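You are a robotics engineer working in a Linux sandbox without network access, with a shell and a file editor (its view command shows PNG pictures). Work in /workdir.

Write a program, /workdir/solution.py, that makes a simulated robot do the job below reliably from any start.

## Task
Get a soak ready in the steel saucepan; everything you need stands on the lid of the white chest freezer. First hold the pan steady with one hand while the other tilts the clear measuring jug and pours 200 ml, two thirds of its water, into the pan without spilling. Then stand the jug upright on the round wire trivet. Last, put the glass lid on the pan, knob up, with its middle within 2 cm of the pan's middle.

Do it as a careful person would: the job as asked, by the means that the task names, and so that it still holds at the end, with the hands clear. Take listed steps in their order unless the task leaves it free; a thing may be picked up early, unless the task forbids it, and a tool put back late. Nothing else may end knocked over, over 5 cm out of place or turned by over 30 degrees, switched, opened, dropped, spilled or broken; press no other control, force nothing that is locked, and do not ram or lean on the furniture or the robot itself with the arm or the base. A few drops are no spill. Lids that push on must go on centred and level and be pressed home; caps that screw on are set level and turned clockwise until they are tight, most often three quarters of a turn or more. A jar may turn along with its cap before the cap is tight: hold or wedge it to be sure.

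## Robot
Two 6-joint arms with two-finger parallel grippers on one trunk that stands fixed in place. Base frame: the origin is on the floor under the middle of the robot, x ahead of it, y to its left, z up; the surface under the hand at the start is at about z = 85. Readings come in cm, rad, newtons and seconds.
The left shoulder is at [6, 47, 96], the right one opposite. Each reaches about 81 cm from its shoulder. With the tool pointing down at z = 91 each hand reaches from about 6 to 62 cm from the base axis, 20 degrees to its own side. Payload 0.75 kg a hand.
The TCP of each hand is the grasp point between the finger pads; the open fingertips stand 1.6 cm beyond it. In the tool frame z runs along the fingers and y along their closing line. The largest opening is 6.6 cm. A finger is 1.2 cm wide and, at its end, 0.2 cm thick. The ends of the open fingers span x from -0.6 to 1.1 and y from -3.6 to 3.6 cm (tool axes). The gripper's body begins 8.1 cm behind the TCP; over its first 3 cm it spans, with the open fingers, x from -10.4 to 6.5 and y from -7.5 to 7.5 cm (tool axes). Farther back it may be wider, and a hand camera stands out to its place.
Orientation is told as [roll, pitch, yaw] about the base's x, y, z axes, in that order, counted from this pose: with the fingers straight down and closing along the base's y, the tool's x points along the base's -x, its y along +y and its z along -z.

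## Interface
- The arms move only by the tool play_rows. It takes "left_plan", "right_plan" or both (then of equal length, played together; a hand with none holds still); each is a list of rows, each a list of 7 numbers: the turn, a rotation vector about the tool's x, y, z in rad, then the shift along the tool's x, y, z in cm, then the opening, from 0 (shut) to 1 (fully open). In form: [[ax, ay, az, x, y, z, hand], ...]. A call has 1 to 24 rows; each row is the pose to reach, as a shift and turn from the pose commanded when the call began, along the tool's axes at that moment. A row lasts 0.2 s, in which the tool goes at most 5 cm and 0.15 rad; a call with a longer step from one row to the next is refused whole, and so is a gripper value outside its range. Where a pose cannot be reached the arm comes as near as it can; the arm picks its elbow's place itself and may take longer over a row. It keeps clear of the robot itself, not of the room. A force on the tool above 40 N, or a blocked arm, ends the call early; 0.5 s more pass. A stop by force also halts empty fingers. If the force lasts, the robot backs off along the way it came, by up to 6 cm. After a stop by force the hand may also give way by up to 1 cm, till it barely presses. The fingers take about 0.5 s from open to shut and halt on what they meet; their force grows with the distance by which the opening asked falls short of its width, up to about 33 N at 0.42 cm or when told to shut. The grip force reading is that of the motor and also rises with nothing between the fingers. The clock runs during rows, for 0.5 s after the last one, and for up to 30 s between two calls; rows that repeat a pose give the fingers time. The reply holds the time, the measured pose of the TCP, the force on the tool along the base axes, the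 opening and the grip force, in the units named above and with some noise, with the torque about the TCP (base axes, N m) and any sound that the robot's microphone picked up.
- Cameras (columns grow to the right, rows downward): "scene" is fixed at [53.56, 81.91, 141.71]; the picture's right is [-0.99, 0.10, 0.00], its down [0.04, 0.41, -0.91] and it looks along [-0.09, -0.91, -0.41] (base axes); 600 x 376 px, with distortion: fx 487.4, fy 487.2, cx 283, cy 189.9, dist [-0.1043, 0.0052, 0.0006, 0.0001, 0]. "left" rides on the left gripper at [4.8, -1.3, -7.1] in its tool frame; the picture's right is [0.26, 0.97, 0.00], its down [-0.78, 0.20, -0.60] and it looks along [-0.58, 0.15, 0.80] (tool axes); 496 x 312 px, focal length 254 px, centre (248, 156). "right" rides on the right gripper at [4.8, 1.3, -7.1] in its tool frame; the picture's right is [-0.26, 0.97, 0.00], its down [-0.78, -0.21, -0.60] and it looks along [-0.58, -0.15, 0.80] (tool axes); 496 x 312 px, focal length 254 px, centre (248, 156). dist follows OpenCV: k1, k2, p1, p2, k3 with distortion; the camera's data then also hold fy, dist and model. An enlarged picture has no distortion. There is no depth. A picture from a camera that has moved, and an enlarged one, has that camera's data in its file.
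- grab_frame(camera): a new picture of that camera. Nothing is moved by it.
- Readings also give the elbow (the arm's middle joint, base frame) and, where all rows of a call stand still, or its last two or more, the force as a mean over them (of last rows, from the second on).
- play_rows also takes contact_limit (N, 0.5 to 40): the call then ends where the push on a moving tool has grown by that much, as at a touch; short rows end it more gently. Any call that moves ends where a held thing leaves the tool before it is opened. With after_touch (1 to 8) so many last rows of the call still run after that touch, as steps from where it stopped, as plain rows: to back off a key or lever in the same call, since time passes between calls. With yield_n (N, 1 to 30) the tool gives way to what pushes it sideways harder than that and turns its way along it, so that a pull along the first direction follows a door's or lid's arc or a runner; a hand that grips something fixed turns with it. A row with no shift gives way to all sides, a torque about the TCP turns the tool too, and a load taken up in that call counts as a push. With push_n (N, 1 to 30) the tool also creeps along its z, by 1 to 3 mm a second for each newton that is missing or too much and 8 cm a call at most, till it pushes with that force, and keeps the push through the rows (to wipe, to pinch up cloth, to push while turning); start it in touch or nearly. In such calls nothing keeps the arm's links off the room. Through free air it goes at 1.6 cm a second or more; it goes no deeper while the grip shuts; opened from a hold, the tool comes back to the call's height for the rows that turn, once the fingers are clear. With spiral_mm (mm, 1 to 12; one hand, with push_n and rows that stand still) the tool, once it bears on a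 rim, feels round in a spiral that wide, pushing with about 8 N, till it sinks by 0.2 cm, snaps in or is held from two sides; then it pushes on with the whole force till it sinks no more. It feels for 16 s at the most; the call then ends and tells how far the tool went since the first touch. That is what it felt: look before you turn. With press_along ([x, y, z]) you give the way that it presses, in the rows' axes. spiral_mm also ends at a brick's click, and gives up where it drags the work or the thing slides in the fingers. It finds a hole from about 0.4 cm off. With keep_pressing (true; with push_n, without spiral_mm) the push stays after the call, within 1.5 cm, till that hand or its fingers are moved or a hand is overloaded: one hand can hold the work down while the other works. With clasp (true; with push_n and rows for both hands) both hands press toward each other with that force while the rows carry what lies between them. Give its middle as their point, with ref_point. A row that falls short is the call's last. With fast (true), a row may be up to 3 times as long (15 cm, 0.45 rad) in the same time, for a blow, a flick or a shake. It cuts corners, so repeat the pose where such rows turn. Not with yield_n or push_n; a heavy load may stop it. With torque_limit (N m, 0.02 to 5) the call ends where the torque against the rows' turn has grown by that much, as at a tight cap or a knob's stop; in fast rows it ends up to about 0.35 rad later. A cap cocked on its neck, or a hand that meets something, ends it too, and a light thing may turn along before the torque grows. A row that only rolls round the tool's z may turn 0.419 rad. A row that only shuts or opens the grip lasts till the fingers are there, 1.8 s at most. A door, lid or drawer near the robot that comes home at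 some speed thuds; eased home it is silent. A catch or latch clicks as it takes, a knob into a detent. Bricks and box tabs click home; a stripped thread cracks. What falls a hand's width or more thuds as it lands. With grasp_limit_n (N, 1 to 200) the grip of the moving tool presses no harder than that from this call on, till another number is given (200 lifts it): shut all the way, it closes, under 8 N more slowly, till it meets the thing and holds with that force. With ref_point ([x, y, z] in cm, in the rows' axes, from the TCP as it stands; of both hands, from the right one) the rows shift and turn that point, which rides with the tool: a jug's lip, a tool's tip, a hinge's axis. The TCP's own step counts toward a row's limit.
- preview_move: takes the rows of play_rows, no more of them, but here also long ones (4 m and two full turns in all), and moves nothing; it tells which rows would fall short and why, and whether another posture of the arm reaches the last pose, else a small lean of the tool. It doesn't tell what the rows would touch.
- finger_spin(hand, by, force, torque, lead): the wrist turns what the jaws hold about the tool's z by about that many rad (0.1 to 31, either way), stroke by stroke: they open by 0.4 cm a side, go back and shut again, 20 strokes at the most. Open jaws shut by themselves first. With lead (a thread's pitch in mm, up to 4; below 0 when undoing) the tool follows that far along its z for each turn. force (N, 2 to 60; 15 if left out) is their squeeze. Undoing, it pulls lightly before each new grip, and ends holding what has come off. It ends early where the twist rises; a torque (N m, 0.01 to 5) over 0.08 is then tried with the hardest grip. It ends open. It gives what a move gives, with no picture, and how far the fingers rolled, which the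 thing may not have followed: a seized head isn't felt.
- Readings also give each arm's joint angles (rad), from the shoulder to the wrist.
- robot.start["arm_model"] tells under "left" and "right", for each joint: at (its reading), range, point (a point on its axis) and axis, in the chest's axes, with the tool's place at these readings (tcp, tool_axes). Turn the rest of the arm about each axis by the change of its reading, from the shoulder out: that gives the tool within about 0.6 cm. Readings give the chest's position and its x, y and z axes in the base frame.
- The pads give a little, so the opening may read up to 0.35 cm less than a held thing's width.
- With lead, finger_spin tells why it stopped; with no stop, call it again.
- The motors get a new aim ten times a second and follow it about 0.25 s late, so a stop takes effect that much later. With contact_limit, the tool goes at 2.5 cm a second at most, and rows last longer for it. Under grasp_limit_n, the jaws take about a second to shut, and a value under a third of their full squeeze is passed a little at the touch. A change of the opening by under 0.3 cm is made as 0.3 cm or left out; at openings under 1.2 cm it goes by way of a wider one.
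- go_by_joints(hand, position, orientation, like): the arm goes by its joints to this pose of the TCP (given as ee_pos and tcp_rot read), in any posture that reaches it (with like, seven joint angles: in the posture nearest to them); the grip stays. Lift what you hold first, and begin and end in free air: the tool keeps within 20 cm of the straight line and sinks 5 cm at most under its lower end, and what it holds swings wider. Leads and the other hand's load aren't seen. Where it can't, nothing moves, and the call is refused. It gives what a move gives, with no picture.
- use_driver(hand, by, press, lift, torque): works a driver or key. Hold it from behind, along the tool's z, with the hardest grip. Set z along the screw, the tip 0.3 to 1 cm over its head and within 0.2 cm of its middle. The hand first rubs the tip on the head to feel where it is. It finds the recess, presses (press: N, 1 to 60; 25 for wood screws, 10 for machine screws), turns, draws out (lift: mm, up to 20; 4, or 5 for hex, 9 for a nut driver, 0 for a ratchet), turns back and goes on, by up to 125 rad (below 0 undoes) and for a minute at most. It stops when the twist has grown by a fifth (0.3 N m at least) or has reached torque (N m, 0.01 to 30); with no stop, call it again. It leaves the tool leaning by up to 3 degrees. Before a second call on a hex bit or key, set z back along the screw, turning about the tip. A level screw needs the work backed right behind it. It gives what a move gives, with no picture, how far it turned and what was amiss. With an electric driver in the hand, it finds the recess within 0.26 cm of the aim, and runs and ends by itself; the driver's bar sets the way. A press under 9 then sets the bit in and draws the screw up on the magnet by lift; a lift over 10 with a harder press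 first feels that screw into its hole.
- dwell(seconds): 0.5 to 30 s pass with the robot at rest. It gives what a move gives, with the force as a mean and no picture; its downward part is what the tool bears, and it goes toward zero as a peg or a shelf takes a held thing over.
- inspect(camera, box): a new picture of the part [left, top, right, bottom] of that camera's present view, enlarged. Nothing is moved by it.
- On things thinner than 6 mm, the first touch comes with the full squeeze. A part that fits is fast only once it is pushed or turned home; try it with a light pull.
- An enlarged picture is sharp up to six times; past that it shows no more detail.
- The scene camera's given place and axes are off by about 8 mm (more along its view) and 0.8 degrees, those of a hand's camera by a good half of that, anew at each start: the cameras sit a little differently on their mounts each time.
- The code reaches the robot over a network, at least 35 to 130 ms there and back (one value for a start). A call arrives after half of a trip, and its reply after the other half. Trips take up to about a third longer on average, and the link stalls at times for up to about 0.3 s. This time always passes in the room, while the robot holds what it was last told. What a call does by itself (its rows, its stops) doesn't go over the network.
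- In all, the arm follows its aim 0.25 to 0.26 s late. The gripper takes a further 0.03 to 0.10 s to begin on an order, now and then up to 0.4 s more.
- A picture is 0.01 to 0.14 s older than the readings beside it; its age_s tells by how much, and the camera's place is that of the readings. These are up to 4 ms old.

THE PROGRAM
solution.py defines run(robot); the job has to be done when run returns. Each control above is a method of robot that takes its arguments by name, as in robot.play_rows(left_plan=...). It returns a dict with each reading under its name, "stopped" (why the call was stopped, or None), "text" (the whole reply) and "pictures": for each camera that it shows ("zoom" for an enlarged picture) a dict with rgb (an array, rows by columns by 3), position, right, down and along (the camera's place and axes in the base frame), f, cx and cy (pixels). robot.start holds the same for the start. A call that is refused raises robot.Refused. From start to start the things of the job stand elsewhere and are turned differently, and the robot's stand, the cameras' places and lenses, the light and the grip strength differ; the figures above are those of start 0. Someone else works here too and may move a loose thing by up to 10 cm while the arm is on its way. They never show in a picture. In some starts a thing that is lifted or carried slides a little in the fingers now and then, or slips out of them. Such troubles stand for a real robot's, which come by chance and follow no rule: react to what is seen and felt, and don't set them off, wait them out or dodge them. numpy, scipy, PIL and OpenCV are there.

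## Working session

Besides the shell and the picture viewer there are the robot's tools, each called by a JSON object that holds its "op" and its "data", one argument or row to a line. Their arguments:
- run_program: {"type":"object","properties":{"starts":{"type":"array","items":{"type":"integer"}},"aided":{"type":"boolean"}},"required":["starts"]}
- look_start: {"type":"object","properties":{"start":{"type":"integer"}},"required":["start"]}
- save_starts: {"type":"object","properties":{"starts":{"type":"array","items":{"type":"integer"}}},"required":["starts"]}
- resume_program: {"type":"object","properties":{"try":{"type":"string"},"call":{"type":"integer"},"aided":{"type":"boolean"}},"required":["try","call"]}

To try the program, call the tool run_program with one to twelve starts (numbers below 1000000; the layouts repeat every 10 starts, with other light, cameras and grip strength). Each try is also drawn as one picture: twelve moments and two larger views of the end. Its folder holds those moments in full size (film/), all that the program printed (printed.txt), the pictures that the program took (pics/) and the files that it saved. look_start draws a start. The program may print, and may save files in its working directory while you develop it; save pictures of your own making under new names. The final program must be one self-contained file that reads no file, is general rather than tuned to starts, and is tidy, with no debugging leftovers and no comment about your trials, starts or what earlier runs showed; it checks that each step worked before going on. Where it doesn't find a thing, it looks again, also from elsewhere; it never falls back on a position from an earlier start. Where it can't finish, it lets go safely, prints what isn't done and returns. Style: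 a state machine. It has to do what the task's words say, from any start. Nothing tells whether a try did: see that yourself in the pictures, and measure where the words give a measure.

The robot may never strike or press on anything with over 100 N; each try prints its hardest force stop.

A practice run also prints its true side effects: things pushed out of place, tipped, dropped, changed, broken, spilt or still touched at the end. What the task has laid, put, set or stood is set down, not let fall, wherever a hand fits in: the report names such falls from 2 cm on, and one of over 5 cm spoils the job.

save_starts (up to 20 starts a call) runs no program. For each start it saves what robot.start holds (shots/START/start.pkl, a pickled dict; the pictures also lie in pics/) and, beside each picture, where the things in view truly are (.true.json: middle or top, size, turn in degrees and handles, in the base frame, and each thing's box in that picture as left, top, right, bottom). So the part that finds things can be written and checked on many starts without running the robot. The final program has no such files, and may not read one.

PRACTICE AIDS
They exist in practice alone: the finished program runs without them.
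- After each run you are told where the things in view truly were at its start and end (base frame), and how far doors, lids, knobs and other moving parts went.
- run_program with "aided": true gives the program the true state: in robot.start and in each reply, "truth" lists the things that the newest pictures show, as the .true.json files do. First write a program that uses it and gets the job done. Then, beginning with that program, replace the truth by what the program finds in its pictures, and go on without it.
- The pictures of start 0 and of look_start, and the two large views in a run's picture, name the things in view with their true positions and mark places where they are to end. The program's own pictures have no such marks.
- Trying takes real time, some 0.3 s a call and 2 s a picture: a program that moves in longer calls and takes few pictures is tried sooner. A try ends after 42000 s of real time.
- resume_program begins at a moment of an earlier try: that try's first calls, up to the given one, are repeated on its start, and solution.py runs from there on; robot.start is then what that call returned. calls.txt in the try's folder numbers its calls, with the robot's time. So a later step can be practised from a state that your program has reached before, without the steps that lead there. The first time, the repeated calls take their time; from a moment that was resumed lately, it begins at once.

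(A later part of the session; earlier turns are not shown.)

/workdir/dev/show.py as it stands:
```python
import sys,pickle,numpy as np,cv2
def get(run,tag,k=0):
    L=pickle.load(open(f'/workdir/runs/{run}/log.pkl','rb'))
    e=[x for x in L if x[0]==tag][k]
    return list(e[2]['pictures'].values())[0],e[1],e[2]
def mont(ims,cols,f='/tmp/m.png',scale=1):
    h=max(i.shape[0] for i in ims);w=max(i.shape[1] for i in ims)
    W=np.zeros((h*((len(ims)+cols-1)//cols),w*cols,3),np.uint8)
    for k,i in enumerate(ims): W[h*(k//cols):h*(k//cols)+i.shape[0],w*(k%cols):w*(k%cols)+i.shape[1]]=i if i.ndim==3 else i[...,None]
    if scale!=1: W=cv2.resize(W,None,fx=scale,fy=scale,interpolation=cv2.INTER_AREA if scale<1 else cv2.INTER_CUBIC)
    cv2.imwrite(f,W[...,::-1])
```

```bash
cd /workdir; cat src/60_job*
```

```text
# ---------------------------------------------------------------- grasps, in each thing's own frame

JUG_HOLD = Pose(np.array([-JUG_BAR, -0.8, 10.0]), pointing(-90 * DEG, 10 * DEG))
JUG_SIDESTEP = np.array([-0.5, 0.0, 0.0])       # leaves the inner finger room beside the jug's wall
JUG_LOOK = Pose(np.array([-3.0, 0.0, 7.0]) - pointing(-90 * DEG, 35 * DEG) @ (28 * SIGHT + LENS["right"]),
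                pointing(-90 * DEG, 35 * DEG))
NUDGE_SPOT = np.array([-8.7, 2.5, 12.9])        # beside the top of the handle, for an anticlockwise turn
NUDGING_PART = np.array([0.35, 0.0, -0.6])      # of the shut fingers, in the tool's frame
SWIVEL, LONGEST_STROKE = np.array([2.0, 0.0, 0.0]), 70 * DEG
PAN_HOLD = Pose(np.array([21.5, 0.0, 8.4]), pointing(math.pi, 60 * DEG))
HANDLE_IN_REACH = 108, 253                      # degrees: the pan's handle points to the robot's side
KNOB_GRIP, LID_HOVER, LID_ASKEW = KNOB_HEIGHT + 0.15, 4.0, 9 * DEG
GRIPPER_BALLS = np.array([[0, y, -8, 2.3] for y in range(-6, 7, 3)] + [[5.4, -1.4, -8.1, 1.5]]
                         + [[0, 0, -back, 3.0] for back in range(11, 24, 3)])      # middle and radius
TAKING_HEADING, PLACING_HEADING = 38 * DEG, 48 * DEG       # of the spout, from the right arm's bearing


def gripper_room(tool, pan_place):
    """The room between the left gripper's body and the pan."""
    x, y, z = (tool.p + GRIPPER_BALLS[:, :3] @ tool.R.T - pan_place.p).T
    beside, over = np.maximum(np.hypot(x, y) - PAN_RIM, 0), np.maximum(z - PAN_HEIGHT, 0)
    return np.min(np.hypot(beside, over) - GRIPPER_BALLS[:, 3])


def plan_knob_hold(place, pan_place, joints):
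    """The grasp of the lid's knob that is best within reach and clear of the pan, and its margin in cm."""
    plans, heading = [], bearing("left", place.p) - heading_of(place.R[:, 0])
    for dip, aside in itertools.product(range(20, 76, 5), range(-45, 46, 15)):
        hold = Pose(KNOB_GRIP * UP, pointing(heading + aside * DEG, dip * DEG))
        path = [compose(place, backed(hold, by)) for by in (12, 9, 6, 3, 0)]
        easy = ease("left", path[::2], joints)
        if easy > 0.1:
            margin = min(2.5, *(gripper_room(tool, pan_place) for tool in path)) - 4 * max(0.45 - easy, 0.0)
            lifted = shifted(path[-1], PAN_HEIGHT * UP)
            flaws = 0.1 * apart(drawn_in("left", lifted).p, lifted.p) + 0.006 * abs(aside) + 0.003 * abs(dip - 45)
            plans.append((margin - flaws, hold, margin))
    if not plans:
        raise Setback("the lid is out of reach")
    return max(plans, key=lambda plan: plan[0])[1:]


def swung_to(place, R, joints):
    """The left hand at a place, turned about the upright so that its wrist stays bent."""
    straight = bearing("left", place) - heading_of(R[:, 2])
    options = [Pose(place, rot_z(straight - degrees * DEG) @ R) for degrees in (0, 15, 30, 45)]
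    return max(options, key=lambda option: min(0.8, ease("left", [option, shifted(option, -6 * UP)], joints)))


def hook_room(jug_pose, pan_place):
    """The room between the jug's handle and the pan."""
    x, y, _ = relative(pan_place, compose(jug_pose, JUG_HOLD)).p
    return min(math.hypot(x, y) - PAN_RIM, math.hypot(x - np.clip(x, 0, 25), y) - 1.3) - 1.3


def swivelled(place, angle):
    """Where the standing jug gets to when its handle is pushed round."""
    return compose(place, Pose(SWIVEL - rot_z(angle) @ SWIVEL, rot_z(angle)))


def way_round(place, swing, pan_place):
    """The turn itself, or the long way round if that keeps the jug's handle better clear of the pan."""
    def rating(way):
        return min(2.0, *(hook_room(swivelled(place, t * way), pan_place)
                          for t in np.linspace(0, 1, 13)[1:])) - 0.3 * abs(way)

    return max(swing, swing - math.copysign(2 * math.pi, swing), key=rating)


def plan_nudge(place, angle, arms):
    """The arm that best pushes the jug's handle round by an angle, and its path in the jug's frame."""
    contact = NUDGE_SPOT * [1, math.copysign(1, angle), 1]
    spots = [contact * [1, 1.6, 1]] + [SWIVEL + rot_z(t * angle) @ (contact - SWIVEL) for t in np.linspace(0, 1, 4)[1:]]
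    plans = []
    for arm, lean in itertools.product(arms, range(0, 31, 5)):
        R = place.R.T @ pointing(bearing(arm.side, place.p), (90 - lean) * DEG)
        path = [Pose(spot - R @ NUDGING_PART, R) for spot in spots]
        over_rim = max(0.0, *(unit(spot * LEVEL) @ R[:, 2] for spot in spots))
        easy = ease(arm.side, [compose(place, tool) for tool in [backed(path[0], 7)] + path], arm.joints)
        if easy > 0.1:
            plans.append((over_rim + 0.2 * lean * DEG + 5 * max(0.4 - easy, 0.0), arm, path))
    if not plans:
        raise Setback("neither arm can turn the jug where it stands")
    return min(plans, key=lambda plan: plan[0])[1:]


def plan_pour(pan_place, joints):
    """How easy the pour is for the right arm, and the heading of the spout that makes it easiest."""
    def rating(heading):
        return ease("right", [compose(pouring(pan_place, heading, degrees), JUG_HOLD)
                              for degrees in range(0, 81, 10)], joints)

    return max((rating(heading), heading) for heading in bearing("right", pan_place.p) + np.arange(40, 73, 4) * DEG)


def least_pull(pan_place, rating, enough):
    """The shortest pull of the pan along its handle, if any, after which its place rates well enough."""
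    lengths = np.arange(0.0, max(pan_place.p[0] - TABLE_CORNERS[0][0] - PAN_RIM, 1.0), 2.0)
    return max(lengths[:, None] * pan_place.R[:, 0], key=lambda pull: min(enough, rating(shifted(pan_place, pull))))


class Carry:
    """How the jug sits in the right hand, and by how much that hand's readings are off."""

    def __init__(self, tool, place):
        self.R, self.bias, self.tilted = tool.R.T @ place.R, np.zeros(3), []

    def jug_at(self, tool):
        R = tool.R @ self.R
        return Pose(tool.p + self.bias - R @ JUG_HOLD.p, R)

    def tool_for(self, pose):
        return Pose(pose.p + pose.R @ JUG_HOLD.p - self.bias, pose.R @ self.R.T)

    def correct(self, tool, fit):
        """Take over a fit. The pour leaves little room for error, so tilted fits count by their median."""
        self.R, self.bias = tool.R.T @ fit.R, fit.p + fit.R @ JUG_HOLD.p - tool.p
        if tilt_of(fit.R) > 25 * DEG:
            self.tilted.append((self.R, self.bias))
            self.R = self.R @ turn(np.median([turn_of(self.R.T @ R) for R, _ in self.tilted], 0))
            self.bias = np.median([bias for _, bias in self.tilted], 0)


# ---------------------------------------------------------------- the job

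class State(Enum):
    SURVEY = auto()
    TURN_JUG = auto()
    HOLD_PAN = auto()
    TAKE_JUG = auto()
    POUR = auto()
    MEASURE = auto()
    PLACE_JUG = auto()
    CHECK_JUG = auto()
    TAKE_LID = auto()
    MAKE_ROOM = auto()
    PLACE_LID = auto()
    RETURN_PAN = auto()
    CHECK_LID = auto()
    FINISH = auto()
    GIVE_UP = auto()
    END = auto()


MOST_VISITS, MOST_VAIN_SEARCHES = 10, 3
AFTER_SETBACK = {State.POUR: State.MEASURE, State.TAKE_JUG: State.TURN_JUG, State.GIVE_UP: State.END,
                 State.FINISH: State.END}


class Job:
    """Each state is the method of its name, which returns the next state or raises Setback."""

    def __init__(self, robot):
        self.robot = robot
        self.left, self.right = Arm(robot, "left"), Arm(robot, "right")
        self.pan = Thing("pan", round_pan, pan, (7, 0, 6), size=16, distance=38, dip=65, sure=(0.5, 0.52),
                         bulk=drum(PAN_RIM, 0, PAN_HEIGHT), turned=HANDLE_IN_REACH)
        self.lid = Thing("lid", lid, lid, (0, 0, 2.5), size=8, distance=34, dip=70, sure=(0.4, 0.5),
                         bulk=drum(LID_RIM, 0, 1.5))
        self.jug = Thing("jug", round_jug, jug, (0, 0, 7.5), size=11, distance=27, dip=90, sure=(0.38, 0.38))
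        self.trivet = Thing("trivet", round_trivet, trivet, (0, 0, 1), size=9, distance=38, dip=70, sure=(0.43, 0.5))
        self.scene = Scene(robot, (self.left, self.right), (self.pan, self.lid))
        self.fill = self.volume = STATED_FILL
        self.carry = self.pour_heading = self.last_pour = self.pan_seen = None
        self.pan_pull, self.tilt_error, self.pours = np.zeros(3), -WRIST_GIVE, 0
        self.visits, self.setbacks, self.vain_searches, self.state = Counter(), Counter(), 0, State.SURVEY
        self.undone = ["pouring the water", "standing the jug on the trivet", "putting the lid on"]

    def run(self):
        while self.state is not State.END:
            self.visits[self.state] += 1
            if self.visits[self.state] > MOST_VISITS or self.vain_searches >= MOST_VAIN_SEARCHES:
                self.state = State.GIVE_UP
            try:
                self.state = getattr(self, self.state.name.lower())()
            except Setback as setback:
                print(f"{self.state.name}: {setback}")
                self.setbacks[self.state] += 1
                self.vain_searches += isinstance(setback, NotSeen)
                self.recover()
                self.state = AFTER_SETBACK.get(self.state, self.state)
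        print("Not done: " + ", ".join(self.undone) + "." if self.undone else "Done.")

    def recover(self):
        """Right the jug if it is held, and take empty hands out of the way."""
        for arm in (self.right, self.left):
            for step in (partial(self.check_grips, arm), partial(self.make_safe, arm)):
                try:
                    step()
                except Setback as setback:
                    print(f"Recovering: {setback}")

    def make_safe(self, arm):
        if arm.load is self.jug:
            self.straighten_jug()
        elif arm.load is None and not arm.parked:
            arm.withdraw(0.0 if arm.gap < 0.2 else 1.0 if arm is self.left else max(arm.opening, 0.6))
            arm.park()

    def check_grips(self, *arms):
        reply = self.robot.dwell(seconds=0.5)
        for arm in arms:
            arm.check_grip(reply)

    @property
    def poured(self):
        return "pouring the water" not in self.undone

    # ------------------------------------------------------------ looking

    def locate(self, thing, arm):
        """Find a thing with a hand's camera, which stays on it. Gives its fit in that arm's readings."""
        thing.place = thing.place and self.resting(thing, thing.place)
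        self.scene.find(thing)
        fit = thing.place and self.look(thing, arm, thing.place.p, thing.middle_at(thing.place))
        if fit:
            return fit
        other = self.left if arm is self.right else self.right
        if not other.load:
            other.park()
        for spot in sorted(SEARCH_SPOTS, key=partial(apart, (thing.place or arm.pose).p)):
            fit = self.look(thing, arm, spot, spot + 5 * UP)
            if fit:
                return fit
        raise NotSeen(f"the {thing.name} is nowhere to be seen")

    def look(self, thing, arm, spot, middle):
        """Look for a thing near one spot. Gives its fit, or None."""
        tool = viewpoint(arm.side, middle, thing.distance, thing.dip)
        if not tool:
            return None
        try:
            arm.travel(tool)
        except NoWay:
            return None
        arm.open(1.0)
        fit = search(arm.view(), thing, spot)
        if fit:
            thing.clarity = fit.score
            self.note(thing, arm, fit)
        return fit

    def resting(self, thing, pose):
        """The pose of a thing that stands upright on what is under it."""
        under, radius, height = {self.jug: (self.trivet, TRIVET_RIM, TRIVET_HEIGHT),
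                                 self.lid: (self.pan, PAN_RIM, LID_SEAT)}.get(thing, (thing, 0.0, 0.0))
        raised = under.place and apart(pose.p, under.place.p) < radius
        return standing(pose.p, heading_of(pose.R[:, 0]), TABLE + height if raised else TABLE)

    def note(self, thing, arm, fit):
        """Keep a hand's fit as the thing's place. Only the lid on the pan may truly lean."""
        may_lean = thing is self.lid and on_pan(fit)
        thing.place = Pose(fit.p, fit.R) if may_lean else self.resting(thing, arm.levelled(fit))

    def close_in(self, arm, thing, stations, hold, shut=False):
        """Bring the hand to a hold, looking again from each station on the way."""
        seen = thing.place
        arm.travel(compose(seen, stations[0]))
        for station in stations:
            arm.reach(compose(seen, station), passes=2, within=0.4)
            fit = track(arm.view(), thing, seen, max(0.22, 0.5 * thing.clarity))
            if not fit and self.setbacks[self.state] < 2:
                raise Setback(f"the {thing.name} does not show where it was")
            seen = fit or seen
        if shut:
            arm.open(0.0)
        if self.scene.shows_moved(thing):
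            raise Setback(f"the {thing.name} has been moved")
        if np.linalg.norm(compose(seen, stations[-1]).p - arm.pose.p) > 0.7:
            arm.reach(compose(seen, stations[-1]), 1.0, passes=2, within=0.3)
        arm.reach(compose(seen, hold), 1.0)
        self.note(thing, arm, seen)
        self.scene.compare(thing)

    def sight_jug(self):
        """Correct the held jug's pose by the scene camera. Gives the view and the fit, or None."""
        self.right.check_grip(self.right.reply)
        guess = shifted(self.carry.jug_at(self.right.pose), self.scene.error)
        view = self.scene.zoom(self.jug, self.jug.middle_at(guess), 10.5)
        fit = fit_near(view, partial(jug, level=None), guess, spread_of(1.3, 1.3, 3, 3))
        if fit.seen < 0.22 or fit.score < (0.27 if fit.seen > 0.35 else 0.5):
            return None
        self.carry.correct(self.right.pose, Pose(fit.p - self.scene.error, self.scene.level @ fit.R))
        return view, fit

    def standing_water(self):
        """The water in the jug that the scene camera has found, or None if its level does not show."""
        fit = self.scene.sighted.get("jug")
        if not fit:
            return None
        level, clarity = water_level(self.scene.zoom(self.jug, self.jug.middle_at(fit), 10.5), fit)
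        return volume_at(level) if clarity > 0.4 else None

    def set_volume(self, volume):
        self.volume = volume
        self.jug.body, self.jug.shape = (partial(shape, level=level_of(volume)) for shape in (round_jug, jug))

    # ------------------------------------------------------------ handling the pan

    def grip_pan(self):
        if self.left.load is not self.pan:
            if not self.right.load:
                self.right.park()
            self.locate(self.pan, self.left)
            self.close_in(self.left, self.pan, [backed(PAN_HOLD, by) for by in (13, 5.5)], PAN_HOLD)
            self.left.grip(self.pan, (1.2, 3.2), force=15)

    def slide_pan(self, by):
        if by.any():
            self.left.reach(shifted(self.left.pose, by), 1.0)
            self.pan.place, self.pan_pull = shifted(self.pan.place, by), self.pan_pull + by
            self.scene.sighted["pan"] = shifted(self.pan.place, self.scene.error)

    def let_go_of_pan(self, put_back=True):
        if self.left.load is self.pan:
            if put_back:
                self.slide_pan(-self.pan_pull)
            self.left.withdraw(1.0)
            self.left.park()

    # ------------------------------------------------------------ carrying the jug

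    def carry_jug(self, goal):
        """Carry the upright jug to a pose, keeping it away from the pan."""
        now, middle = self.carry.jug_at(self.right.pose), self.pan.place.p
        start = heading_of(now.R[:, 0])
        swing, poses = wrap(heading_of(goal.R[:, 0]) - start), []
        for t in np.linspace(0, 1, 2 + int(apart(now.p, goal.p) / 5))[1:-1]:
            p = now.p + t * (goal.p - now.p)
            p = p + max(0.0, 19 - apart(p, middle)) * toward(heading_of(p - middle))
            poses.append(Pose(p, rot_z(start + t * swing)))
        self.right.sweep([self.carry.tool_for(pose) for pose in poses + [goal]], 2.0)

    def tilted_tool(self, degrees):
        return self.carry.tool_for(pouring(self.pan.place, self.pour_heading, degrees))

    def jug_tilt(self):
        return tilt_of(self.carry.jug_at(self.right.pose).R) / DEG

    def straighten_jug(self):
        if self.pour_heading is not None and self.jug_tilt() > 15:
            self.right.sweep([self.tilted_tool(degrees) for degrees in np.linspace(self.jug_tilt(), 0, 6)[1:]])

    def over_trivet(self, height, heading=PLACING_HEADING):
        place = self.trivet.place.p
        return standing(place, bearing("right", place) + heading, TABLE + TRIVET_HEIGHT + height)

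    # ------------------------------------------------------------ the states

    def survey(self):
        self.left.park()
        for thing, arm in ((self.pan, self.left), (self.lid, self.left), (self.jug, self.right),
                           (self.trivet, self.right)):
            if not self.scene.find(thing):
                self.locate(thing, arm)
                arm.park()
        if self.scene.sighted["pan"]:
            self.scene.level = levelling(self.scene.sighted["pan"].R)
        water = self.standing_water()
        if water and water > ASKED:
            self.fill = water
        self.set_volume(self.fill)
        return State.TURN_JUG

    def turn_jug(self):
        """Look at the jug, and swivel it a stroke with shut fingers if the right hand cannot get at its handle."""
        self.locate(self.jug, self.right)
        place = self.jug.place
        swing = wrap(bearing("right", place.p) + TAKING_HEADING - heading_of(place.R[:, 0]))
        if abs(swing) < 20 * DEG:
            return State.TAKE_JUG if self.poured or self.left.load else State.HOLD_PAN
        self.let_go_of_pan()
        swing = way_round(place, swing, self.pan.place)
        stroke = swing / math.ceil(abs(swing) / LONGEST_STROKE)
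        arm, path = plan_nudge(place, stroke, (self.right, self.left))
        if arm is self.left:
            self.right.park()
            self.locate(self.jug, arm)
            if apart(self.jug.place.p, place.p) > 3.0:
                raise Setback("the jug has been moved")
        self.close_in(arm, self.jug, [backed(path[0], 7)], path[0], shut=True)
        start, place = arm.pose, self.jug.place
        for tool in path[1:]:
            arm.reach(shifted(start, place.R @ (tool.p - path[0].p)), 0.7, passes=1)
        self.jug.place = swivelled(place, stroke)
        arm.glide([shifted(arm.aim, 1.5 * unit(place.R @ (path[-2].p - path[-1].p)))], 0.8)
        arm.withdraw(0.0)
        if arm is self.left:
            arm.park()
        return State.TURN_JUG

    def hold_pan(self):
        self.grip_pan()
        self.slide_pan(least_pull(self.pan.place, lambda place: plan_pour(place, self.right.joints)[0], 0.35))
        return State.POUR if self.right.load else State.TAKE_JUG

    def take_jug(self):
        arm, hold = self.right, shifted(JUG_HOLD, JUG_SIDESTEP)
        arm.open(0.65)
        self.close_in(arm, self.jug, [JUG_LOOK, backed(hold, 10), backed(hold, 5)], hold)
        arm.grip(self.jug, (0.2, 1.7), -self.jug.place.R @ JUG_SIDESTEP, force=15)
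        self.carry = Carry(arm.pose, self.jug.place)
        arm.reach(self.carry.tool_for(shifted(self.jug.place, 4 * UP)), 0.8, passes=2, within=0.5)
        self.sight_jug()
        return State.PLACE_JUG if self.poured else State.MEASURE if self.pours else State.POUR

    def pour(self):
        arm = self.right
        if not arm.load:
            return State.TURN_JUG
        if not self.left.load:
            return State.HOLD_PAN
        self.pour_heading = plan_pour(self.pan.place, arm.joints)[1]
        ready = ready_tilt(self.volume)
        self.carry_jug(pouring(self.pan.place, self.pour_heading, 0))
        self.sight_jug()
        arm.sweep([self.tilted_tool(degrees) for degrees in np.linspace(0, 0.6 * ready, 4)], 2.0)
        for share in (0.7, 0.8, 0.9, 1.0):
            arm.sweep([self.tilted_tool(share * ready)], 1.0)
            self.sight_jug()
        self.left.check_grip(arm.reply)

        wanted = self.fill - (ASKED + self.fill * 2 / 3) / 2
        top = top_tilt(self.volume, wanted, ready) + self.tilt_error
        tilts = pour_tilts(ready, top)
        ramp = int(np.argmax(tilts)) + 1
        before, self.last_pour, self.pours = self.volume, None, self.pours + 1
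        sag = Pose(arm.aim.p - arm.pose.p, arm.aim.R @ arm.pose.R.T)

        def aims(some):
            return [Pose(tool.p + sag.p, sag.R @ tool.R) for tool in map(self.tilted_tool, some)]

        arm.play(aims(tilts[:ramp]))
        shortfall = np.clip(top - self.jug_tilt(), -3, 3)
        arm.play(aims(tilts[ramp + 3:] + shortfall * (tilts[ramp + 3:] - ready) / (top - ready)))
        self.last_pour = before, ready, top
        self.set_volume(wanted)
        self.straighten_jug()
        return State.MEASURE

    def measure(self):
        """Read the water that is left, and pour again if too little has gone."""
        if not self.right.load:
            return State.TURN_JUG
        if not self.pours:
            return State.POUR
        for pose in (self.over_trivet(4.0), self.over_trivet(4.0, 25 * DEG), shifted(self.jug.place, 5 * UP)):
            self.carry_jug(pose)
            self.check_grips(self.right)
            sighting = self.sight_jug()
            level, clarity = water_level(*sighting) if sighting else (0, 0)
            if clarity > 0.35 and (abs(volume_at(level) - self.volume) < 80 or not self.last_pour):
                self.set_volume(volume_at(level))
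                print(f"Poured {self.fill - self.volume:.0f} ml, by the water left in the jug.")
                break
        else:
            print(f"Poured {self.fill - self.volume:.0f} ml, going by the tilt; the water level does not show.")
        if self.fill - self.volume < ASKED - SHORT_MEASURE and self.pours < 3:
            if self.last_pour:
                before, ready, top = self.last_pour
                self.tilt_error = float(np.clip(top - top_tilt(before, self.volume, ready), -3, 6))
            return State.POUR
        self.undone.remove("pouring the water")
        return State.PLACE_JUG

    def place_jug(self):
        arm = self.right
        if not arm.load:
            return State.TURN_JUG
        for _ in range(3):
            self.scene.find(self.trivet)
            self.carry_jug(self.over_trivet(3.0))
            self.sight_jug()
            arm.reach(self.carry.tool_for(self.over_trivet(3.0)), 1.0, passes=2, within=0.4)
            if not self.scene.shows_moved(self.trivet):
                break
        arm.set_down(3.0)
        self.jug.place = self.over_trivet(0.0)
        arm.withdraw(0.5)
        return State.CHECK_JUG

    def check_jug(self):
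        if not self.scene.find(self.trivet) and not self.setbacks[self.state]:
            self.locate(self.trivet, self.right)
        self.locate(self.jug, self.right)
        self.right.park()
        if apart(self.jug.place.p, self.trivet.place.p) > 5.5:
            print("The jug is not wholly on the trivet.")
            return State.TURN_JUG
        self.undone.remove("standing the jug on the trivet")
        return State.TAKE_LID

    def take_lid(self):
        arm = self.left
        self.let_go_of_pan()
        self.scene.shows_moved(self.pan)
        self.locate(self.lid, arm)
        hold, margin = plan_knob_hold(self.lid.place, self.pan.place, arm.joints)
        if margin < 1.0 and not on_pan(self.lid.place) and not self.visits[State.MAKE_ROOM]:
            return State.MAKE_ROOM
        self.close_in(arm, self.lid, [backed(hold, by) for by in (13, 6)], hold)
        arm.grip(self.lid, (2.5, 4.7))
        return State.PLACE_LID

    def make_room(self):
        """Draw the pan back for a while, as it is in the way of the hand that takes the lid."""
        self.grip_pan()
        self.slide_pan(least_pull(self.pan.place,
                                  lambda place: plan_knob_hold(self.lid.place, place, self.left.joints)[1], 2.3))
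        self.let_go_of_pan(put_back=False)
        return State.TAKE_LID

    def sight_lid(self):
        """The held lid's pose from its seat on the pan, as the right hand sees both, or None."""
        self.left.check_grip(self.left.reply)
        view, seen = self.right.view(), self.pan_seen
        if polish(view, pan, seen, seen, spread_of(0.3, 0.3, 0.5, 1)).score < 0.55 * seen.score:
            moved = search(view, self.pan, self.pan.place.p)
            if moved and apart(moved.p, seen.p) > 2:
                self.note(self.pan, self.right, moved)
                raise Setback("the pan has been moved")
        held, level = self.left.load_pose(), levelling(seen.R)
        guess = Pose(seen.p + level.T @ (held.p - self.pan.place.p), level.T @ held.R)
        fit = fit_near(view, lid_band, guess, spread_of(1.5, 1.2, 5, 0.1), 15000)
        return Pose(level @ (fit.p - seen.p) - LID_SEAT * UP, level @ fit.R) if fit.score > 0.4 else None

    def hover_lid(self):
        """Bring the lid over the pan's middle, level and a little above its seat."""
        arm = self.left
        over = self.pan.place.p + (LID_SEAT + KNOB_GRIP + LID_HOVER + 2.0) * UP
        arm.reach(arm.above(arm.pose, over[2]), 1.2, passes=2, within=0.8)
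        over = swung_to(over, levelling(arm.load_pose().R) @ arm.pose.R, arm.joints)
        arm.reach(over, passes=2, within=0.5)
        goal = shifted(over, -2.0 * UP)
        for _ in range(4):
            seen = self.sight_lid()
            if seen:
                askew = tilt_of(seen.R) > LID_ASKEW
                if seen.p[2] < LID_HOVER + 1.0 and apart(seen.p, UP) < 0.35 and not askew:
                    return
                level = levelling(seen.R) if askew else np.eye(3)
                offset = seen.p + KNOB_GRIP * (seen.R - level @ seen.R)[:, 2]
                goal = Pose(arm.pose.p - offset + LID_HOVER * UP, level @ goal.R)
                arm.load_in_hand = relative(arm.pose, Pose(arm.pose.p - KNOB_GRIP * seen.R[:, 2], seen.R))
            arm.reach(goal, 1.0)

    def place_lid(self):
        arm = self.left
        if not arm.load:
            return State.TAKE_LID
        self.pan_seen = self.locate(self.pan, self.right)
        self.hover_lid()
        arm.set_down(LID_HOVER - 0.5)
        self.lid.place = shifted(self.pan.place, LID_SEAT * UP)
        arm.withdraw(1.0)
        arm.park()
        return State.CHECK_LID

    def check_lid(self):
        if self.right.parked:
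            self.pan_seen = Pose(self.locate(self.pan, self.right).p, self.pan_seen.R)
            self.lid.place = shifted(self.pan.place, LID_SEAT * UP)
        view = self.right.view()
        seen = fit_near(view, pan, self.pan_seen, spread_of(0.7, 0.4, 0.7, 2), 3000)
        seat = shifted(seen, LID_SEAT * seen.R[:, 2])
        fit = fit_near(view, lid, seat, spread_of(1.5, 0.8, 5, 0.1), 15000)
        if fit.score < 0.3 or self.lid.mistaken(view, fit):
            print("The lid does not show on the pan.")
            return State.TAKE_LID
        on_seat = relative(seat, fit)
        offset, lean = apart(on_seat.p, UP), tilt_of(on_seat.R)
        print(f"The lid is {offset:.1f} cm from the pan's middle and leans by {lean / DEG:.0f} degrees.")
        if offset > 1.2 or abs(on_seat.p[2]) > 1.5 or lean > LID_ASKEW:
            return State.TAKE_LID
        if self.pan_pull.any():
            return State.RETURN_PAN
        self.undone.remove("putting the lid on")
        return State.FINISH

    def return_pan(self):
        self.grip_pan()
        self.let_go_of_pan()
        return State.CHECK_LID

    def finish(self):
        self.right.park()
        water = self.scene.find(self.jug) and self.standing_water()
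        if water:
            print(f"The jug on the trivet holds {water:.0f} of its {self.fill:.0f} ml.")
        return State.END

    def give_up(self):
        """Set down whatever is held, let go and clear the hands."""
        if self.right.load:
            self.straighten_jug()
            self.carry_jug(self.over_trivet(3.0))
            self.right.set_down(3.0)
        self.right.withdraw(0.5)
        if self.left.load is self.lid:
            self.left.reach(self.left.above(self.left.pose, TABLE + 19), 1.2, passes=1)
            self.left.reach(Pose(self.lid.place.p + (KNOB_GRIP + 3.0) * UP, self.left.pose.R), 1.2)
            self.left.set_down(3.0)
        self.let_go_of_pan()
        self.left.withdraw(1.0)
        return State.END


def run(robot):
    Job(robot).run()
```

```bash
cd /workdir; cat src/25_kinematics* src/50_looking*; cat /tmp/rp.py; cat /tmp/mv.py; cat /tmp/edit1.py
```

```text
# ---------------------------------------------------------------- the arms' geometry

SHOULDER = {"left": np.array([6.0, 47.0, 96.0]), "right": np.array([6.0, -47.0, 96.0])}
JOINT_SIGN = {"left": np.array([-1, 1, 1, -1, 1, -1]), "right": np.ones(6)}
JOINT_RANGE = np.array([[-3.05, 3.05], [-1.81, 1.22], [0.04, 3.1], [-3.05, 3.05], [-1.83, 2.19], [-3.05, 3.05]])
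ELBOW, FOREARM, HAND = np.array([5.95, 0.0, 30.0]), 30.0, 19.97
EASY_REACH, FULL_REACH = 56.5, 59.8
FINGERS_DOWN = np.diag([-1.0, 1.0, -1.0])
LENS = {"left": np.array([4.8, -1.3, -7.1]), "right": np.array([4.8, 1.3, -7.1])}
SIGHT = np.array([-math.sin(24 * DEG), 0.0, math.cos(24 * DEG)])


def pointing(heading, dip):
    """Tool axes with the fingers along a heading, dipping below the level, the camera underneath."""
    return rot_z(heading) @ rot_y(math.pi / 2 + dip)


def bearing(side, place):
    return heading_of(place - SHOULDER[side])


def wrist_of(tool):
    return tool.p - HAND * tool.R[:, 2]


def stretch(side, tool):
    return np.linalg.norm(wrist_of(tool) - SHOULDER[side])


def postures(side, tool):
    """The sets of joint angles that reach a pose."""
    wrist, upper = wrist_of(tool) - SHOULDER[side], np.linalg.norm(ELBOW)
    cosine = (wrist @ wrist - upper ** 2 - FOREARM ** 2) / (2 * upper * FOREARM)
    if abs(cosine) > 1:
        return []
    waist, bend, crank = heading_of(wrist), math.acos(cosine), math.atan2(ELBOW[0], ELBOW[2])
    shoulder = (math.atan2(math.hypot(wrist[0], wrist[1]), wrist[2]) - crank
                - math.atan2(FOREARM * math.sin(bend), upper + FOREARM * cosine))
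    M = (rot_z(waist) @ rot_y(shoulder + bend + crank)).T @ tool.R
    found = [JOINT_SIGN[side] * [waist, shoulder, bend + crank, math.atan2(s * M[1, 2], s * M[0, 2]),
                                 s * math.acos(np.clip(M[2, 2], -1, 1)), math.atan2(s * M[2, 1], -s * M[2, 0])]
             for s in (1, -1)]
    return [q for q in found if leeway(q) > 0]


def leeway(joints):
    """How far the joints stay from their stops, in rad."""
    return min(np.min(joints - JOINT_RANGE[:, 0]), np.min(JOINT_RANGE[:, 1] - joints))


def follow(side, path, joints):
    """The joint angles along a path of poses, or None where the arm cannot follow it smoothly."""
    found = []
    for tool in path:
        options = postures(side, tool)
        if not options:
            return None
        joints = min(options, key=lambda q: np.abs(q - joints).sum())
        if found and np.abs(joints - found[-1]).max() > 1.2:
            return None
        found.append(joints)
    return np.array(found)


def ease(side, path, joints):
    """How well the arm can follow a path: below 0 it cannot, at 1 it has all the room it needs."""
    found = follow(side, path, joints)
    if found is None:
        return -1.0
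    reach = (FULL_REACH - max(stretch(side, tool) for tool in path)) / 5
    return min(1.0, reach, min(map(leeway, found)) / 0.4, np.abs(found[:, 4]).min() / 0.6)


def drawn_in(side, tool):
    """The pose, moved towards the shoulder as far as is needed to reach it easily."""
    wrist = wrist_of(tool) - SHOULDER[side]
    excess = math.hypot(wrist[0], wrist[1]) - math.sqrt(max(EASY_REACH ** 2 - wrist[2] ** 2, 0.0))
    return shifted(tool, -max(excess, 0.0) * toward(heading_of(wrist)))


def viewpoint(side, place, distance, steepest):
    """A pose above the things from which the hand's camera sees a place clear of the fingers, or None."""
    for dip in np.arange(steepest, 44 * DEG, -5 * DEG):
        R = pointing(bearing(side, place), dip)
        p = place - R @ (distance * SIGHT + LENS[side])
        tool = Pose(p + max(0.0, TABLE + 18 - p[2]) * UP, R)
        if stretch(side, tool) < EASY_REACH and postures(side, tool):
            return tool
    return None


# ---------------------------------------------------------------- finding the things

TABLE_CORNERS = (28.0, -36.0), (80.0, 42.0)
SEARCH_SPOTS = [np.array([x, y, TABLE]) for x in (42.0, 64.0) for y in (-20.0, 2.0, 24.0)]
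SCENE_SPREAD = spread_of(2.0, 1.2, 0.7, 0.1)


def on_pan(pose):
    return pose.p[2] > TABLE + LID_SEAT / 2


class Thing:
    """A thing's outlines, how it is best looked at, and where it is known to stand."""

    def __init__(self, name, body, shape, middle, size, distance, dip, sure, bulk=None, turned=(0, 360)):
        self.name, self.body, self.shape = name, body, shape
        self.middle, self.size = np.array(middle, float), size
        self.distance, self.dip = distance, dip * DEG
        self.sure_in_scene, self.sure_in_hand = sure
        self.bulk, self.headings = bulk, np.arange(*turned, 4) * DEG
        self.place, self.clarity = None, 0.0

    def middle_at(self, pose):
        return pose.p + pose.R @ self.middle

    def whole_fit(self, view, body, guess, spread):
        """The fit of all of the thing, given that of its round body."""
        if self.shape is self.body:
            return body
        return fit_turned(view, self.shape, body, guess, spread, self.headings)[0]

    def mistaken(self, view, fit):
        """Whether a fit of the lid is only the pan's rim, which has no knob."""
        return (self.shape is lid and on_pan(fit)
                and Outline(view, knob(eye_of(view, fit))).scores(fit.p[None], fit.R[None], 1.0)[0] < 0.4)


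class Scene:
    """The fixed camera. It places things by `error` apart from the hands, and `level` sets its axes upright."""

    def __init__(self, robot, arms, blockers):
        self.robot, self.arms, self.blockers = robot, arms, blockers
        self.whole = View(robot.grab_frame(camera="scene")["pictures"]["scene"])
        self.error, self.level, self.errors, self.sighted = np.zeros(3), np.eye(3), {}, {}

    def zoom(self, thing, place, half):
        """An enlarged picture of `half` cm above and below a place, less what hides the thing there."""
        size = np.array(self.whole.size)
        reach = np.minimum(half * self.whole.scale(place) * np.array([1.6, 1.0]), size / 2)
        centre = np.clip(self.whole.project(place), reach, size - reach)
        box = np.round(np.r_[centre - reach, centre + reach]).astype(int).tolist()
        view = View(self.robot.inspect(camera="scene", box=box)["pictures"]["zoom"])
        spines = np.concatenate([arm.spine() for arm in self.arms])
        view.hide_arms(spines[(spines - place) @ view.axes[2] < (np.inf if thing.name == "jug" else half)])
        for other in self.blockers:
            pose = self.sighted.get(other.name) or other.place
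            if pose and other is not thing and (thing.name == "trivet" or (pose.p - place) @ view.axes[2] < -5):
                view.hide(pose.p + other.bulk, 3)
        return view

    def confirm(self, thing, pose, height):
        """The thing's fit if it stands within a few cm of a pose, else None."""
        guess = standing(pose.p, heading_of(pose.R[:, 0]), height)
        view = self.zoom(thing, guess.p + thing.middle[2] * UP, thing.size)
        fit = thing.whole_fit(view, fit_near(view, thing.body, guess, SCENE_SPREAD, 4000), guess, SCENE_SPREAD)
        return fit if fit.score > thing.sure_in_scene and fit.seen > 0.35 and not thing.mistaken(view, fit) else None

    def find(self, thing):
        """Look where the thing was, then all over the table; tell whether its place is now known."""
        fit = thing.place and self.confirm(thing, shifted(thing.place, self.error), thing.place.p[2])
        height = thing.place.p[2] if fit else TABLE
        if not fit:
            view = self.zoom(thing, np.array([52.0, 0.0, TABLE + 3]), 24)
            candidates = find_round(view, thing.body, *TABLE_CORNERS, [TABLE], spread_of(3, 1, 0.7, 0.1))
            fit = next(filter(None, (self.confirm(thing, pose, TABLE) for pose in candidates[:3])), None)
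        self.sighted[thing.name] = fit
        if fit:
            thing.place = standing(fit.p - self.error, heading_of(fit.R[:, 0]), height)
        return fit is not None

    def shows_moved(self, thing):
        """Whether the thing plainly stands somewhere else than when this camera last saw it."""
        before, place = self.sighted.get(thing.name), thing.place
        if not before:
            return False
        if self.find(thing) and apart(self.sighted[thing.name].p, before.p) > 3.0:
            return True
        self.sighted[thing.name], thing.place = before, place
        return False

    def compare(self, thing):
        """Learn this camera's error from a thing whose place a hand has just found."""
        fit = self.sighted.get(thing.name)
        if fit and apart(fit.p, thing.place.p) < 4.5:
            self.errors[thing.name] = fit.p - thing.place.p
            self.error = np.mean(list(self.errors.values()), 0)


def search(view, thing, spot):
    """The best fit of a thing in a hand's view of a spot, or None."""
    spread = spread_of(3, 1.5, 3, 0.1)
    body = find_round(view, thing.body, spot[:2] - 14, spot[:2] + 14, [spot[2] - 1, spot[2] + 1.5], spread)[0]
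    found = thing.whole_fit(view, body, standing(body.p, 0, spot[2]), spread)
    if found.score < thing.sure_in_hand or found.seen < 0.45 or thing.mistaken(view, found):
        found = None
    if thing.place and apart(thing.place.p, spot) < 1:
        spread, tries = (spread_of(2.0, 1.3, 8, 4), 30000) if on_pan(thing.place) else (spread_of(2.0, 1.3, 3, 4), 9000)
        expected = fit_near(view, thing.shape, thing.place, spread, tries)
        if expected.score > 0.28 and not thing.mistaken(view, expected):
            return found if found and merit(found) > merit(expected) + 0.04 else expected
    return found


def track(view, thing, expected, least):
    """The thing's fit close to where it is expected, or None if it does not show clearly there."""
    near = fit_near(view, thing.shape, expected, spread_of(1.2, 1.0, 2.2, 2.5), 6000)
    far = fit_near(view, thing.shape, expected, spread_of(5.0, 0.7, 1.2, 2.0))
    if far.score > least and merit(far) > merit(near) + 0.04 and apart(far.p, near.p) > 2.5:
        raise Setback(f"the {thing.name} is no longer where it was")
    return near if near.score > least and near.seen > 0.1 else None


# helpers to replay fits on the pictures of a run without log
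import sys,json;sys.path.insert(0,'/workdir/dev')
from vt import *
def pic(run,n):
    f=glob.glob(f'/workdir/runs/{run}/pics/{n:03d}_*.json')[0]
    d=json.load(open(f));d['rgb']=cv2.imread(f[:-5]+'.png')[...,::-1];return d
# mv.py cols scale file...
import sys;sys.path.insert(0,'/workdir/dev')
from show import *
ims=[cv2.imread(f)[...,::-1] for f in sys.argv[3:]]
h=min(i.shape[0] for i in ims)
ims=[cv2.resize(i,None,fx=h/i.shape[0],fy=h/i.shape[0],interpolation=cv2.INTER_AREA) for i in ims]
mont(ims,int(sys.argv[1]),scale=float(sys.argv[2]))
import re
def sub(f,a,b,n=1):
    s=open('/workdir/src/'+f).read();assert s.count(a)>=1,(f,a[:60]);assert n==0 or s.count(a)==n,(f,a[:60],s.count(a));open('/workdir/src/'+f,'w').write(s.replace(a,b))
def between(f,a,b,new):
    s=open('/workdir/src/'+f).read();i=s.index(a);j=s.index(b,i) if b else len(s);open('/workdir/src/'+f,'w').write(s[:i]+new+s[j:])
```

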